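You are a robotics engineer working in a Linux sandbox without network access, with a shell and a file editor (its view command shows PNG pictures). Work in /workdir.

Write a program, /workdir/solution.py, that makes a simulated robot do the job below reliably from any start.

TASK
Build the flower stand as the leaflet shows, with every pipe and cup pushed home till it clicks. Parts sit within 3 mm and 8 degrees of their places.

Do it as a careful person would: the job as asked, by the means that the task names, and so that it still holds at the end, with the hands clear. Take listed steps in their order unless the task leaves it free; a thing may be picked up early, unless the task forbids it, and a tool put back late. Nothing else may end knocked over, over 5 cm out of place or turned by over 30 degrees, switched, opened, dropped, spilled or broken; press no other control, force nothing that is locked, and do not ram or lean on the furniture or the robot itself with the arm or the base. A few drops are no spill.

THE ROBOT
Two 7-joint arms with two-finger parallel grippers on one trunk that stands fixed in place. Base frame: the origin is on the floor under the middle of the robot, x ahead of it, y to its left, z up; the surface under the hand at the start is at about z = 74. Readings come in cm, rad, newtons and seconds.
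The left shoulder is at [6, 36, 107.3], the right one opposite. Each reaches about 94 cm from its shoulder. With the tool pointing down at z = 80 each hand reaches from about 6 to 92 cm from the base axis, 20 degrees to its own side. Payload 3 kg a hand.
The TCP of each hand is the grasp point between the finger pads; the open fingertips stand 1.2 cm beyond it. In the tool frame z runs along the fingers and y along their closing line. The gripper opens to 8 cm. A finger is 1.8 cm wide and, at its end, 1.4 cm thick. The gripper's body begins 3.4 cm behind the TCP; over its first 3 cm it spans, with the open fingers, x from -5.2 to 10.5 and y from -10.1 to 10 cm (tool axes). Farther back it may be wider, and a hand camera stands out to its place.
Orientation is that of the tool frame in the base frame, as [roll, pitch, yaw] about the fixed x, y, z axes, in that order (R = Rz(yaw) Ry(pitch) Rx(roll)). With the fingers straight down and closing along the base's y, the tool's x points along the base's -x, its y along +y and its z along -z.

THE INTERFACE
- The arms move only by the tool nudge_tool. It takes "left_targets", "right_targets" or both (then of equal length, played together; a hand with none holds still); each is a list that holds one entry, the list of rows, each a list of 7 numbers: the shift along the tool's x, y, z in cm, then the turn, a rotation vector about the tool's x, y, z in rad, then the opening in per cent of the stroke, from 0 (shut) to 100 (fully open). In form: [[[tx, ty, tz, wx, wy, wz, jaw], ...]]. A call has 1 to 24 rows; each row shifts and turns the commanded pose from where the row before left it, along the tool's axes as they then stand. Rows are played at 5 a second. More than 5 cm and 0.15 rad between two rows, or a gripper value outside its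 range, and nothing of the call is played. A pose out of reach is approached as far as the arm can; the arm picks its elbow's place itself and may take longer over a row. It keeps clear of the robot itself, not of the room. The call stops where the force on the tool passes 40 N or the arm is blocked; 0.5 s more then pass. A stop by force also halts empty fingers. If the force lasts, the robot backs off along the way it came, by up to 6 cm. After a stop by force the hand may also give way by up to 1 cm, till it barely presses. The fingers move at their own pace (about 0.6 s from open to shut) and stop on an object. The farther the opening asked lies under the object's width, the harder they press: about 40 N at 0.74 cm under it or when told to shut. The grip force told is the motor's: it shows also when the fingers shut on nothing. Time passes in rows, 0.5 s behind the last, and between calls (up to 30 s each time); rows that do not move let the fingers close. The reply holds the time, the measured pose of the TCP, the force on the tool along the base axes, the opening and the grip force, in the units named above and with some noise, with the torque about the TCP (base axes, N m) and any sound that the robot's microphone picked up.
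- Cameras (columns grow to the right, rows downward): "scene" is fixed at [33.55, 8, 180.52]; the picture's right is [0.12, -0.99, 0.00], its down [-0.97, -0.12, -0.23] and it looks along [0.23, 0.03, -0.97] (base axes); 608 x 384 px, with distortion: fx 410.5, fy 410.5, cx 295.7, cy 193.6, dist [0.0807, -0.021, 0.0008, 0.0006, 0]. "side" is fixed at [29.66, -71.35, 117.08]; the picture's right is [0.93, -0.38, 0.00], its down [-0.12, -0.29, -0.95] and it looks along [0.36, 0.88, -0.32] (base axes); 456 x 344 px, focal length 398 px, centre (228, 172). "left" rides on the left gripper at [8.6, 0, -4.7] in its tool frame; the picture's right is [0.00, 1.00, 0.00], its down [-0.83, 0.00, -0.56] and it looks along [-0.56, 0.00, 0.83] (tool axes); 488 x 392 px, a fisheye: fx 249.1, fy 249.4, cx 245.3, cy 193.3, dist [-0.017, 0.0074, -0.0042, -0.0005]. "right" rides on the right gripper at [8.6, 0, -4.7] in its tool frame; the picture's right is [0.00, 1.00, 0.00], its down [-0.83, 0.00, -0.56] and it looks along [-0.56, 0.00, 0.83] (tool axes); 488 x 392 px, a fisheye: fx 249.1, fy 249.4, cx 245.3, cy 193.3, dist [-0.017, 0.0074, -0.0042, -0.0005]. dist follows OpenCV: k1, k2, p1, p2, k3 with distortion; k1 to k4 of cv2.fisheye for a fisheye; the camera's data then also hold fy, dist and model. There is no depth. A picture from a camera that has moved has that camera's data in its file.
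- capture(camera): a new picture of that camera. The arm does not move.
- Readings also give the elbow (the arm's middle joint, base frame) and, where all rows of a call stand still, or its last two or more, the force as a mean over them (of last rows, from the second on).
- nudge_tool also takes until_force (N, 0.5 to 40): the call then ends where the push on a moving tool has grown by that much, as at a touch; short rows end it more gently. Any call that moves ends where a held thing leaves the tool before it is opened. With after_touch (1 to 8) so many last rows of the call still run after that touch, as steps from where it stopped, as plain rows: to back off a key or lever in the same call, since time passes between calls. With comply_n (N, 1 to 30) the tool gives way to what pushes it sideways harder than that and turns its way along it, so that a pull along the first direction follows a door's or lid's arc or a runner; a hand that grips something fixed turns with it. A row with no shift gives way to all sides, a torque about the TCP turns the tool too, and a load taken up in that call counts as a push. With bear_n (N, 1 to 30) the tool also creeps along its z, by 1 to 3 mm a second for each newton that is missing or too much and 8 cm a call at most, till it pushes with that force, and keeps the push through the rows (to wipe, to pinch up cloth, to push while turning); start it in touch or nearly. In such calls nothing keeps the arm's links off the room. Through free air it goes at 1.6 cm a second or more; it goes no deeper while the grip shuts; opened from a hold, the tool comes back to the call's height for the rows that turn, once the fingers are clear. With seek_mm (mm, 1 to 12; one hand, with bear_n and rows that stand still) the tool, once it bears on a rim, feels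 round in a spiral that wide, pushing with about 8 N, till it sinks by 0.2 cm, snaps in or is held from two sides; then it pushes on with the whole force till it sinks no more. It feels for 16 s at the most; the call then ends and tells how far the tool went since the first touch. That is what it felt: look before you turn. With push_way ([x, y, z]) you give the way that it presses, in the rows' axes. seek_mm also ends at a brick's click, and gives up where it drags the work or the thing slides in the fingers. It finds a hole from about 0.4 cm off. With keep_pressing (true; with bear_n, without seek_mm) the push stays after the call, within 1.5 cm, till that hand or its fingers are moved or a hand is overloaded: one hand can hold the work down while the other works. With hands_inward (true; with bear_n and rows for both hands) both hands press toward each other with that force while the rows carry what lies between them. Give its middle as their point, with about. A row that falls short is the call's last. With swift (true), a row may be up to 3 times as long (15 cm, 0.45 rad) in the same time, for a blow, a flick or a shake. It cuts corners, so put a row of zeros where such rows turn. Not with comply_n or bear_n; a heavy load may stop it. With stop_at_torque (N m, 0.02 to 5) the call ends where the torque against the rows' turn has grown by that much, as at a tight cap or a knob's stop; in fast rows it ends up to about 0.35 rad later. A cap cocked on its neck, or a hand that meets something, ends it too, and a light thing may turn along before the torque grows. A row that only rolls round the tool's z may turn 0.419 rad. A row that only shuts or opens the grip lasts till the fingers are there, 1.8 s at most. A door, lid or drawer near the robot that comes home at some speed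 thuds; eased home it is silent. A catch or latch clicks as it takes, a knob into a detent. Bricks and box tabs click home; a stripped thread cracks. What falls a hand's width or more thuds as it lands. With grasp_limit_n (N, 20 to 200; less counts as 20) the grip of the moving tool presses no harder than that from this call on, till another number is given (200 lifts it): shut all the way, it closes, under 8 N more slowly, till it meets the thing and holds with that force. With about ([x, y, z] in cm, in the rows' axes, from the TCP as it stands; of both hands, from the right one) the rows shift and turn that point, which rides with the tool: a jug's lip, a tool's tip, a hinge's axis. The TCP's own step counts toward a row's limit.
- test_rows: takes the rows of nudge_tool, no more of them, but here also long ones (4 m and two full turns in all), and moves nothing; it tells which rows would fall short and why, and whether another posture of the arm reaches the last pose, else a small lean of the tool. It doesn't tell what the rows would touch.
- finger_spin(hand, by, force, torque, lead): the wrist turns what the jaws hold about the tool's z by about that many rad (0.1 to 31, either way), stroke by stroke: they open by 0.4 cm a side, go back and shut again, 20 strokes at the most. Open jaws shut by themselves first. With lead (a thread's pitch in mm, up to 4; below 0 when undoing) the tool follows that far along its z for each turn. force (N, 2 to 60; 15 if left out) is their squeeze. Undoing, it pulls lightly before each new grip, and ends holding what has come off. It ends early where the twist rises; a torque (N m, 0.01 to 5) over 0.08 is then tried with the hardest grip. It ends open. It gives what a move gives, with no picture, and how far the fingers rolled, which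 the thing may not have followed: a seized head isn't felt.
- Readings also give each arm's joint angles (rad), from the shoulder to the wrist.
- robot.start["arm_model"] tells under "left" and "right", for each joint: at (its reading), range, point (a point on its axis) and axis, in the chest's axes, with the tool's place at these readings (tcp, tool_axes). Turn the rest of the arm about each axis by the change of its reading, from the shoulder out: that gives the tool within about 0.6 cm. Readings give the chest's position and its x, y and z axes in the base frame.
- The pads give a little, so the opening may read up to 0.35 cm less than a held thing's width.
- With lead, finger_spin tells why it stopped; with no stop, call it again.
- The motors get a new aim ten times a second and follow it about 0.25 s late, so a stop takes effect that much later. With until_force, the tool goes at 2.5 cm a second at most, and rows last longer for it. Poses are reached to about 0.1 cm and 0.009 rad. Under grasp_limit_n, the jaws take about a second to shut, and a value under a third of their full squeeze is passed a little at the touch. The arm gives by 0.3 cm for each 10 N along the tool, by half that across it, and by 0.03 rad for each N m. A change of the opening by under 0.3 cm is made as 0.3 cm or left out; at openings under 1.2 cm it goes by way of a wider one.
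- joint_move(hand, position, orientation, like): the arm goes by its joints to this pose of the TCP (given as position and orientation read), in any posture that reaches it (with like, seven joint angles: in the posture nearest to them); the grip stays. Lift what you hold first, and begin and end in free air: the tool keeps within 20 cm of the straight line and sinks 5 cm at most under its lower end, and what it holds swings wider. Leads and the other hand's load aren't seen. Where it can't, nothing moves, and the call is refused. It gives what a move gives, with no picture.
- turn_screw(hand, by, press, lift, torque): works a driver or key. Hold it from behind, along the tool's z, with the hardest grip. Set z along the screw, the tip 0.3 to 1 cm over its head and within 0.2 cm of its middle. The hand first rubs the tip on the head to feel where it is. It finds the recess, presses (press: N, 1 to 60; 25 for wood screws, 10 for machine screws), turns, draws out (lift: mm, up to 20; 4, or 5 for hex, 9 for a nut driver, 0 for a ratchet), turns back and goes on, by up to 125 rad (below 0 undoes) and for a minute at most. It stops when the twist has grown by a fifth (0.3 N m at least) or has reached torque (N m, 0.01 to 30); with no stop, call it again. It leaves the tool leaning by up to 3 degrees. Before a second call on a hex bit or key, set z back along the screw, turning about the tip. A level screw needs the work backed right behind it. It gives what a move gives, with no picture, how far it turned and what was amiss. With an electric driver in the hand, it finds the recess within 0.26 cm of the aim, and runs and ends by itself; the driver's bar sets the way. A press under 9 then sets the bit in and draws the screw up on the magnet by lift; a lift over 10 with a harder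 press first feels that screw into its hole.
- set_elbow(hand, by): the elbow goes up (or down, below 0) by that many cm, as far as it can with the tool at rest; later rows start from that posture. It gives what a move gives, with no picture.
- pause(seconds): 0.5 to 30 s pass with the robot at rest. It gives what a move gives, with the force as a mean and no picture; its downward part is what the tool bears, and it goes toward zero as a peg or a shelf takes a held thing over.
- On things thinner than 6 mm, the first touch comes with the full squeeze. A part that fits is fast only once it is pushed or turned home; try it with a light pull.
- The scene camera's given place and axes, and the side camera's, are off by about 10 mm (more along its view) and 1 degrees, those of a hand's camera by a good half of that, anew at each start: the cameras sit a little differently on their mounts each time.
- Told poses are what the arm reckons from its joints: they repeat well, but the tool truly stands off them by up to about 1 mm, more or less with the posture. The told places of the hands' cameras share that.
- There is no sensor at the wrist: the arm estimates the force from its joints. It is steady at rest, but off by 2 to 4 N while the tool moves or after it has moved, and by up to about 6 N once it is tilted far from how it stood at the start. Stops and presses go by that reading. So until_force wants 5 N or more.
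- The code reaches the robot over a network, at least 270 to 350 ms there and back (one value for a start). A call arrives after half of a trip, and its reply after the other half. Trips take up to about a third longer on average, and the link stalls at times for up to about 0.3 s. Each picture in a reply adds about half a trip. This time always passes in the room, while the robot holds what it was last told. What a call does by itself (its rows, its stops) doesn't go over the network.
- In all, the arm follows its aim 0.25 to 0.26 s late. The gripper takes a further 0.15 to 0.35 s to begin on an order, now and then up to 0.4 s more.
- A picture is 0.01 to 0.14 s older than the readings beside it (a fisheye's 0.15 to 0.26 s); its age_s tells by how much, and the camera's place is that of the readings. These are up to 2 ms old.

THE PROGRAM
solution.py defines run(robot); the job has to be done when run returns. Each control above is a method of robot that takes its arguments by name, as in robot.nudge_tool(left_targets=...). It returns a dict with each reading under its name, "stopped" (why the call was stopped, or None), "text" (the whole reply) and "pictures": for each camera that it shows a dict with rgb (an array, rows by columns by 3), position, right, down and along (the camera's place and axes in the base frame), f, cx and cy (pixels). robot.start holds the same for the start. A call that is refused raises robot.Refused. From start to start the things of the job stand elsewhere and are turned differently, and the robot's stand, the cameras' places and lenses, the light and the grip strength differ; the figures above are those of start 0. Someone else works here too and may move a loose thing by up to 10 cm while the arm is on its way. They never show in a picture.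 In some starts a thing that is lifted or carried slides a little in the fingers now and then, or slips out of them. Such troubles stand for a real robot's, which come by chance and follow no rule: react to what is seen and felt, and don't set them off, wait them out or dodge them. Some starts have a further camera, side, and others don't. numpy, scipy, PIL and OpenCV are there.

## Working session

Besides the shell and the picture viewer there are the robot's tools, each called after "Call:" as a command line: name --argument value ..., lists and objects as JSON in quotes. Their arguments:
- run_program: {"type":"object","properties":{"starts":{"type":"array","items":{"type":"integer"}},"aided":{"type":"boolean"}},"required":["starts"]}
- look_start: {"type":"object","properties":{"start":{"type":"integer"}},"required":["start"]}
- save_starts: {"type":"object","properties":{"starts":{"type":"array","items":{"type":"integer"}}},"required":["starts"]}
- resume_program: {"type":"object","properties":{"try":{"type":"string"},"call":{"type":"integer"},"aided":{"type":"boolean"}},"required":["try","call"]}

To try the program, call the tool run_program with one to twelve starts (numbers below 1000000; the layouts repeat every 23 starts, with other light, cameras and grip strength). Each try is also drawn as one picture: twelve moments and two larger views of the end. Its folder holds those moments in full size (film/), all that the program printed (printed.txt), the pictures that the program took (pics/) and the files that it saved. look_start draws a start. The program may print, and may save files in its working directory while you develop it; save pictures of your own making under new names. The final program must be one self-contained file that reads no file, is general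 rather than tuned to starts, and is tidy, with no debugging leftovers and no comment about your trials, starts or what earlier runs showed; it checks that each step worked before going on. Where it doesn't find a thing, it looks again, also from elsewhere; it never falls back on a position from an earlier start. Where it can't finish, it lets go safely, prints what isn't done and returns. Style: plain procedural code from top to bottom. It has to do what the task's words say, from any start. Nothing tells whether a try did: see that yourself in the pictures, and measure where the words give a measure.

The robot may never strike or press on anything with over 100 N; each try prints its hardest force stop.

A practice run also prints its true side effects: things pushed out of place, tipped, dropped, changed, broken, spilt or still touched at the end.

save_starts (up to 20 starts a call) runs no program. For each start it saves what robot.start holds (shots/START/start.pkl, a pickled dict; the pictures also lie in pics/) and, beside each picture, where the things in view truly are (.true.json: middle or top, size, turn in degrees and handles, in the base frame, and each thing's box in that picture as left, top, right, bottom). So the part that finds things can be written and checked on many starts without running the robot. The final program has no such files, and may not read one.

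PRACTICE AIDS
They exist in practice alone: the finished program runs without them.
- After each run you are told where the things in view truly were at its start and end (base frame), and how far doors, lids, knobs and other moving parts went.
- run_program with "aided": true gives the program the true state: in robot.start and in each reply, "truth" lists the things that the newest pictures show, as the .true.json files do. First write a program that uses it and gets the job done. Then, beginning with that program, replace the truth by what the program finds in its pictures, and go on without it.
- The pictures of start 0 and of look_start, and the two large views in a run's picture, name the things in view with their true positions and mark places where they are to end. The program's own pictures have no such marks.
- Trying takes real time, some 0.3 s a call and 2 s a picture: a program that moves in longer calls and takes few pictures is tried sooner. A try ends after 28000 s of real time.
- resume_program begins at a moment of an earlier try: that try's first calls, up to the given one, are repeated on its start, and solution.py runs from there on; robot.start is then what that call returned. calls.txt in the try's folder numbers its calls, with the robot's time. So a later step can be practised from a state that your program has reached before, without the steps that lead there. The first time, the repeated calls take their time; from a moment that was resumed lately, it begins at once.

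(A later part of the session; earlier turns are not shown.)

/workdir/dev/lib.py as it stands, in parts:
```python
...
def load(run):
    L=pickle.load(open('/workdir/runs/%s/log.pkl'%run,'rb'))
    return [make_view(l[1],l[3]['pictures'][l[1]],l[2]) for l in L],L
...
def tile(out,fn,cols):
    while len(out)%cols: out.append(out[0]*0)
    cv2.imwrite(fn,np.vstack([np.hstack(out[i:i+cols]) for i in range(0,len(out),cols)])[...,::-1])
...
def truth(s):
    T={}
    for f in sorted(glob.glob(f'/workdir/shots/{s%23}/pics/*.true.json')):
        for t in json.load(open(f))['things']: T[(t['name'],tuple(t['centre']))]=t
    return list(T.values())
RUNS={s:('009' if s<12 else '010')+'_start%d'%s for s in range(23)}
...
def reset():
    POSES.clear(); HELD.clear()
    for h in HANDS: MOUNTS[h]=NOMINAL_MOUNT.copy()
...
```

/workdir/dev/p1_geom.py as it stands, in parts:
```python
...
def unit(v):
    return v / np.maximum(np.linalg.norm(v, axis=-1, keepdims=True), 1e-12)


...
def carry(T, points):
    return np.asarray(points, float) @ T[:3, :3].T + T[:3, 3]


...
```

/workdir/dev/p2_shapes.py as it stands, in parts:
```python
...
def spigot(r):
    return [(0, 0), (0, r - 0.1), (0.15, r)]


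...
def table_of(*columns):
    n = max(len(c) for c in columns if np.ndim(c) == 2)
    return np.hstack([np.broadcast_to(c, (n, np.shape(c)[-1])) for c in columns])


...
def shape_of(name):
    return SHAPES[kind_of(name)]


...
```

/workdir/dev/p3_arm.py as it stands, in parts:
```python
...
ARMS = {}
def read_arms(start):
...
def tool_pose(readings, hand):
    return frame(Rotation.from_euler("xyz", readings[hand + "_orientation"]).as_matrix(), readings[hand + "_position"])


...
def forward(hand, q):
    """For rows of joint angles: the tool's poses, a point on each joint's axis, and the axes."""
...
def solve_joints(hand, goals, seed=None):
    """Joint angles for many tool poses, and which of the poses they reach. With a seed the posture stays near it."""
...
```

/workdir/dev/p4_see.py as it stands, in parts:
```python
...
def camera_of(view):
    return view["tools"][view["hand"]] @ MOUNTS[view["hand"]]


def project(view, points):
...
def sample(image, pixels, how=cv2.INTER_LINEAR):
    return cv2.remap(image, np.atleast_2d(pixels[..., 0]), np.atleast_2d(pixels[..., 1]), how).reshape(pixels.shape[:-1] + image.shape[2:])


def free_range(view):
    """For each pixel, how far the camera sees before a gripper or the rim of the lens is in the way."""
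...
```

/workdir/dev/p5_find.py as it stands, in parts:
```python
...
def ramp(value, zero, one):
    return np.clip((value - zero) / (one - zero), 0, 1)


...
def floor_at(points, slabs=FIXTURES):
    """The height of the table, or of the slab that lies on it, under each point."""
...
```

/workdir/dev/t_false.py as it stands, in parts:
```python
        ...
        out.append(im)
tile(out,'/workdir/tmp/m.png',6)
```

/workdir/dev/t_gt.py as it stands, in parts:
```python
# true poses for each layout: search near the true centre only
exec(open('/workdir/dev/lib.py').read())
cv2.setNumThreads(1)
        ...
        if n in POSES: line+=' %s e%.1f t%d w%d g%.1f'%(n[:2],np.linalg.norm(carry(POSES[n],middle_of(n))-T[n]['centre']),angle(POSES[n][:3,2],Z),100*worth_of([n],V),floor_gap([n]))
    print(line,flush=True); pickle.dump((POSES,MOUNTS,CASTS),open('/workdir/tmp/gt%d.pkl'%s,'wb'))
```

```bash
cd /workdir/dev
cat > t_sift.py <<'E'
exec(open('/workdir/dev/lib.py').read())
cv2.setNumThreads(1)
import itertools
def rays(view,pixels):
    lens=view['lens']; K=np.array([[lens['f'],0,lens['cx']],[0,lens['fy'],lens['cy']],[0,0,1]])
    flat=cv2.fisheye.undistortPoints(np.float64(pixels)[:,None],K,np.float64(lens['dist']))[:,0]
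    return unit(table_of(flat,[1]))@camera_of(view)[:3,:3].T
def stereo(views):
    F=[]
    for v in views:
        g=cv2.cvtColor(v['lens']['rgb'],cv2.COLOR_RGB2GRAY)
        k,d=cv2.SIFT_create(contrastThreshold=0.02).detectAndCompute(g,np.uint8(v['free']>100))
        F.append((camera_of(v)[:3,3],rays(v,[p.pt for p in k]),d))
    out=[]
    for (a,ra,da),(b,rb,db) in itertools.combinations(F,2):
        if not 8<np.linalg.norm(a-b)<45: continue
        m=np.array([(p.queryIdx,p.trainIdx) for p,q in cv2.BFMatcher().knnMatch(da,db,2) if p.distance<.75*q.distance]).reshape(-1,2).astype(int)
        u,w=ra[m[:,0]],rb[m[:,1]]; n=np.cross(u,w); nn=(n*n).sum(1)+1e-9
        t=(np.cross(b-a,w)*n).sum(1)/nn; gap=np.abs(n@(b-a))/np.sqrt(nn)
        out.append((a+t[:,None]*u)[(gap<.25)&(t>10)&(t<80)&(nn>.02)])
    return np.vstack(out)
ims=[]
for a in sys.argv[1:]:
    s=int(a); reset(); views,L=load(RUNS[s]); P,M,C=pickle.load(open('/workdir/tmp/gt%d.pkl'%s,'rb')); POSES.update(P); MOUNTS.update(M); CASTS.update(C)
    for v in views: v['free']=free_range(v)
    t0=time.time(); Q=stereo(views); Q=Q[Q[:,2]>76]; d=cKDTree(np.vstack([carry(POSES[n],shape_of(n)['skin']) for n in POSES])).query(Q)[0]; Q=Q[(d>2)&(Q[:,2]>floor_at(Q)+1.5)]
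    lf=[t for t in truth(s) if 'leaf' in t['name']]; print(s,len(Q),'%.1f'%(time.time()-t0),[(t['centre'],t['size'],t['yaw']) for t in lf],POSES['board'][:2,3])
    im=np.full((400,520,3),255,np.uint8); c=POSES['board'][:3,3]
    for q in Q: cv2.circle(im,(int(260-4*(q[1]-c[1])),int(280-4*(q[0]-c[0]))),2,tuple(int(x) for x in cv2.applyColorMap(np.uint8([[min(255,(q[2]-74)*9)]]),cv2.COLORMAP_JET)[0,0][::-1]),-1)
    cv2.rectangle(im,(260-152,280-70),(260+152,280+70),(0,0,0),1); cv2.putText(im,str(s),(5,20),0,.6,(0,0,0)); ims.append(im)
tile(ims,'/workdir/tmp/m.png',3)
E
python3 t_sift.py 1 4 9 12 17 18
```

```text
1 462 0.7 [] [65.96  4.97]
4 273 0.6 [] [61.33  4.89]
9 557 0.5 [([87.7, 8.2, 87.3], [42.0, 19.3, 26.5], -80.0)] [56.23  4.88]
12 902 1.3 [] [55.99  4.91]
17 673 1.0 [] [70.99 -0.05]
18 640 0.8 [] [75.99  9.87]
```

View /workdir/tmp/m.png

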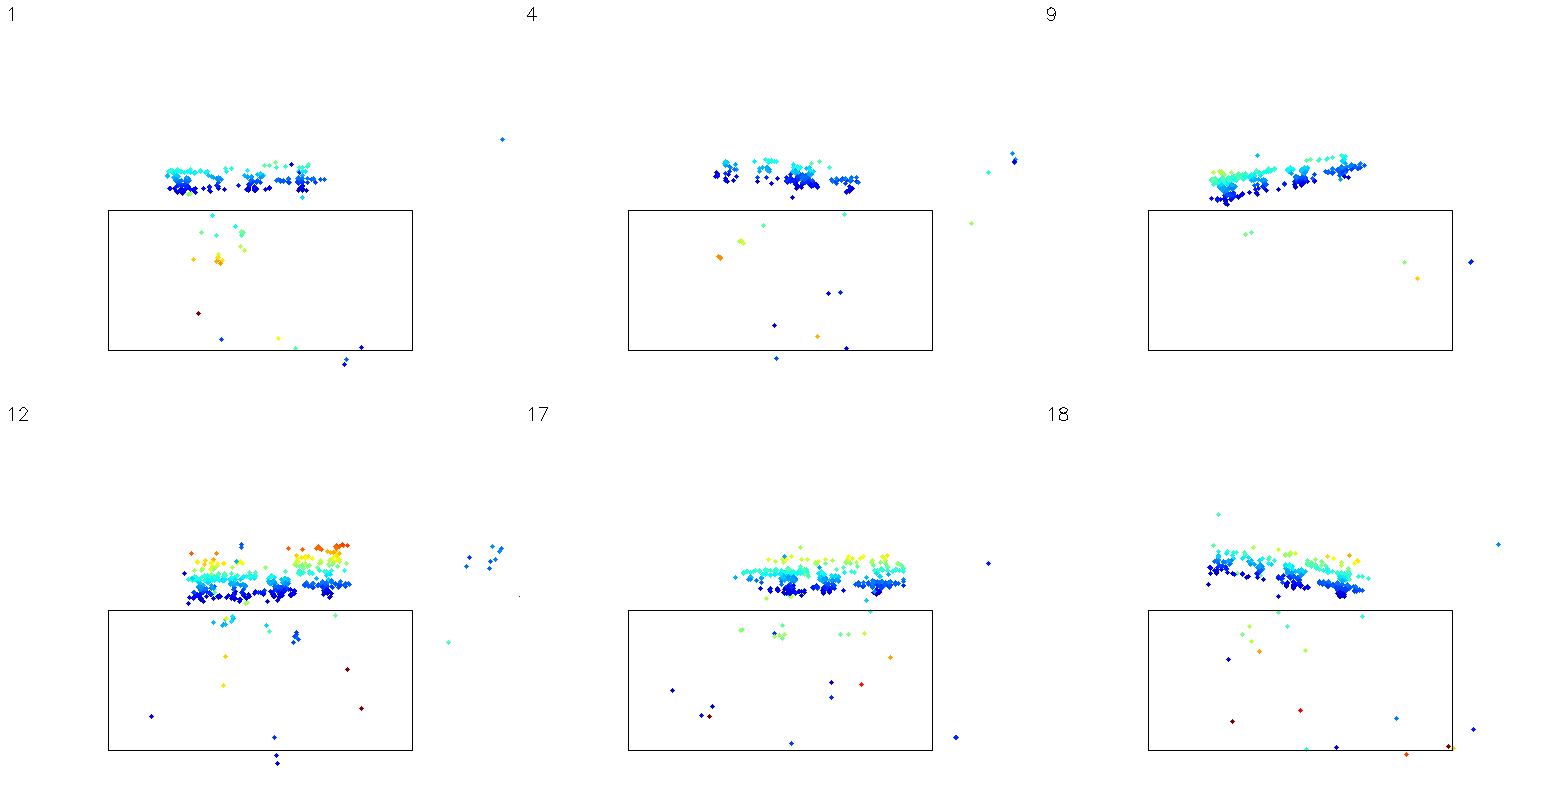

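```bash
cd /workdir/dev; cat > t_mos.py <<'E'
exec(open('/workdir/dev/lib.py').read())
cv2.setNumThreads(1)
ims=[]
for a in sys.argv[1:]:
    s=int(a); reset(); views,L=load(RUNS[s]); P,M,C=pickle.load(open('/workdir/tmp/gt%d.pkl'%s,'rb')); POSES.update(P); MOUNTS.update(M); CASTS.update(C)
    for v in views: v['free']=free_range(v)
    c=POSES['board'][:3,3]; grid=np.dstack([*np.meshgrid(c[0]+np.arange(40,-30,-.5),c[1]+np.arange(70,-70,-.5),indexing='ij'),np.full((140,280),TABLE)])
    tot=np.zeros((140,280,3)); W=np.zeros((140,280)); E=np.zeros((140,280))
    for v in views:
        px=project(v,grid); eye=camera_of(v)[:3,3]; w=(sample(v['free'],px,cv2.INTER_NEAREST)>100)*ramp(unit(eye-grid)[...,2],.5,.8)
        im=sample(cv2.GaussianBlur(v['image'],(0,0),.8),px); tot+=im*w[...,None]; W+=w
        lg=np.log(im+25); e=np.linalg.norm(np.dstack([cv2.Sobel(lg,-1,1,0),cv2.Sobel(lg,-1,0,1)]),axis=2)/8; E+=e*w
    im=np.uint8(tot/(W[...,None]+1e-6)); E/=W+1e-6
    ims+= [cv2.resize(im,None,fx=2,fy=2),cv2.resize(np.uint8(np.dstack([np.clip(E*3000,0,255),(E<.03)*(W>.7)*120,np.clip(E*3000,0,255)])),None,fx=2,fy=2,interpolation=0)]
tile(ims,'/workdir/tmp/m.png',4)
E
python3 t_mos.py 1 4 9 12 17 18 20 22
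```

```text
(no output)
```

View /workdir/tmp/m.png

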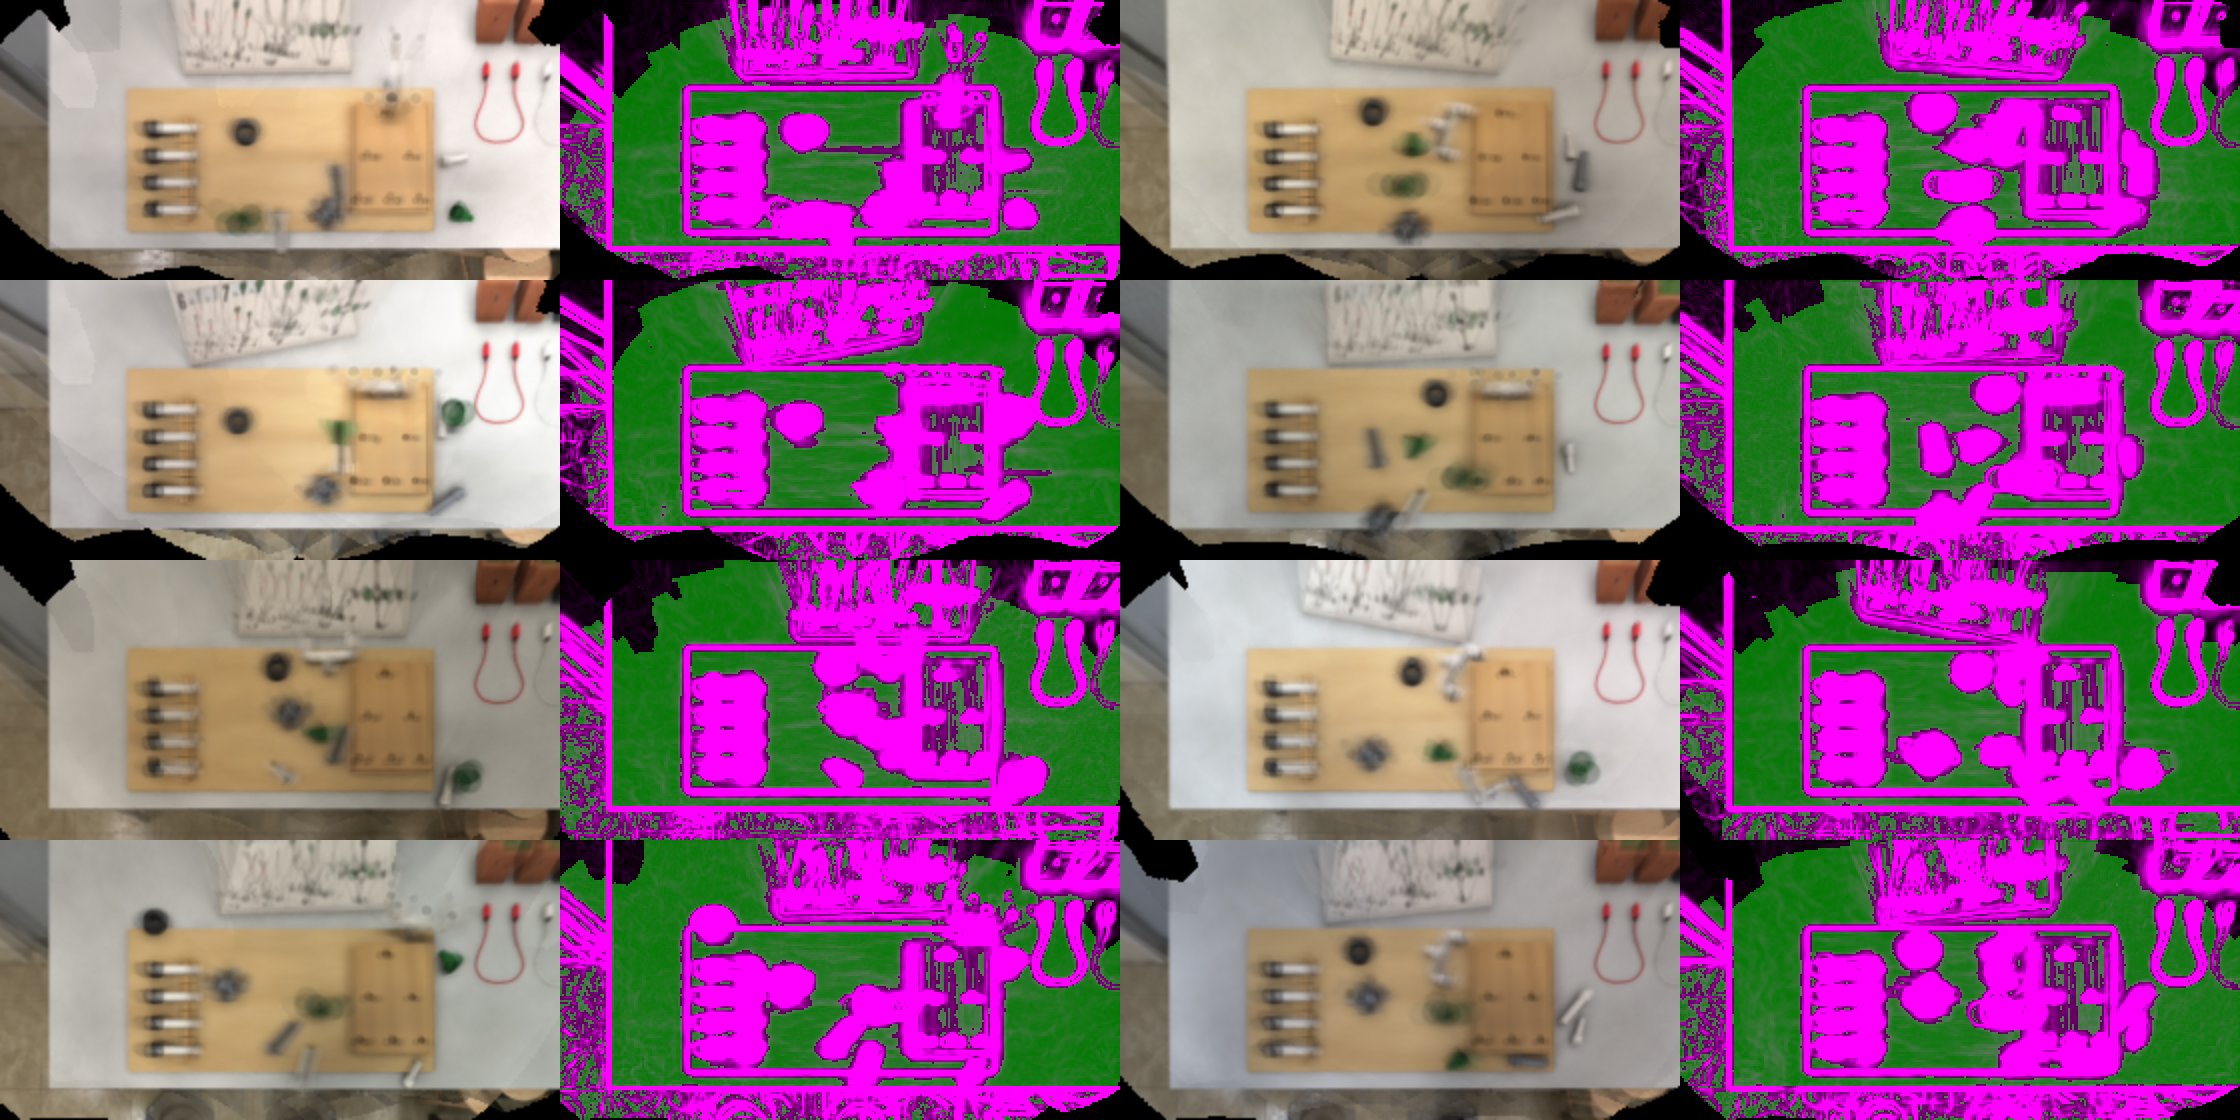

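```bash
cd /workdir/dev; python3 - <<'E'
exec(open('/workdir/dev/lib.py').read())
S=pickle.load(open('/workdir/shots/0/start.pkl','rb')); read_arms(S)
print(ARMS['right']['points'],ARMS['right']['axes'],ARMS['right']['range'].T,ARMS['right']['tool'])
print([k for k in S])
for r in ('009_start3','010_start17','010_start18'):
    s=int(r.split('start')[1]); read_arms(pickle.load(open('/workdir/shots/%d/start.pkl'%s,'rb')))
    for l in pickle.load(open('/workdir/runs/%s/log.pkl'%r,'rb'))[2::3]:
        h=l[1]; q=np.array(l[2][h+'_joint angles']); T=tool_pose(l[2],h); F=forward(h,q[None])[0][0]; q2,ok=solve_joints(h,T[None])
        print(h,q,q2[0],ok,F[:3,3]-T[:3,3])
E
grep -n "rel\|snap" ../runs/008_start0/printed.txt | cut -c1-260 | head -40
```

```text
[[  6.01 -36.   107.3 ]
 [  6.01 -36.   107.3 ]
 [  7.99 -35.35 138.83]
 [ 15.56 -32.11 138.29]
 [ 49.7  -17.46 125.53]
 [ 49.7  -17.46 125.53]
 [ 57.78 -13.98 114.83]] [[ 0.    0.    1.  ]
 [-0.31  0.95  0.  ]
 [ 0.06  0.02  1.  ]
 [-0.39  0.92  0.01]
 [ 0.79  0.34 -0.52]
 [-0.4   0.92 -0.  ]
 [-0.   -0.   -1.  ]] [[-2.86 -1.73 -2.86  0.1  -2.86 -0.58 -3.65]
 [ 2.86  1.73  2.86  3.04  2.86  3.12  2.08]] [[ -1.    -0.    -0.    57.78]
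 [ -0.     1.    -0.   -13.98]
 [  0.    -0.    -1.   104.83]
 [  0.     0.     0.     1.  ]]
['stopped', 'text', 'time', 'left_position', 'left_orientation', 'left_ft_force', 'left_ft_torque', 'left_gripper_width', 'left_grip_force', 'left_joint angles', 'left_elbow', 'right_position', 'right_orientation', 'right_ft_force', 'right_ft_torque', 'right_gripper_width', 'right_grip_force', 'right_joint angles', 'right_elbow', 'chest position', 'chest axes', 'pictures', 'arm_model']
left [ 0.26  0.68  0.2   1.25 -0.09  1.47  0.16] [0.39 0.67 0.01 1.25 0.02 1.47 0.11] [ True] [-0.01  0.05  0.11]
right [ 0.23  0.59  0.12  1.39 -0.04  1.41  0.11] [0.32 0.58 0.   1.39 0.02 1.41 0.08] [ True] [ 0.   -0.03  0.04]
left [0.15 0.01 0.09 1.9  0.02 1.48 0.07] [0.24 0.01 0.   1.9  0.02 1.48 0.07] [ True] [0.06 0.02 0.05]
right [ 0.33  0.8   0.14  1.03 -0.06  1.55  0.15] [0.4  0.8  0.01 1.04 0.03 1.55 0.11] [ True] [-0.01  0.03 -0.06]
left [ 0.43  0.93  0.15  0.81 -0.08  1.62  0.18] [0.5  0.92 0.01 0.81 0.03 1.62 0.14] [ True] [0.02 0.02 0.02]
left [0.14 0.01 0.1  1.9  0.01 1.48 0.07] [0.24 0.01 0.   1.9  0.01 1.47 0.07] [ True] [-0.03 -0.05 -0.03]
right [ 0.43  0.92  0.15  0.83 -0.1   1.51  0.18] [0.5  0.91 0.   0.83 0.01 1.51 0.15] [ True] [-0.01 -0.02 -0.05]
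left [ 0.3   0.81  0.1   1.01 -0.05  1.49  0.13] [0.36 0.81 0.   1.01 0.01 1.49 0.1 ] [ True] [ 0.03  0.04 -0.03]
12: rel left [-0.13 -0.48 -0.  ] [68.67, 24.26, 76.97] F [0.0, 0.9, -1.9] M [-0.17, 0.08, 0.04] 1.87  
13:(-40.99 2)  (-40.73 2)  (-40.42 2)  (-40.23 3)  (-39.97 2)  (-39.66 1)  (-39.45 3)  (-39.37 5)  (-39.26 8)  (-39.17 10)  (-39.07 12)  (-38.97 15)  (-38.77 17) ['heard: snap'] (-38.73 19)  (-38.63 22)  (-38.55 25)  (-38.43 27)  (-38.38 30)  (-38.28 33)  (-38
16: rel left [0 0 8] [67.35, 19.34, 84.98] F [0.7, 1.1, -1.9] M [-0.28, 0.05, -0.25] 3.98  
```

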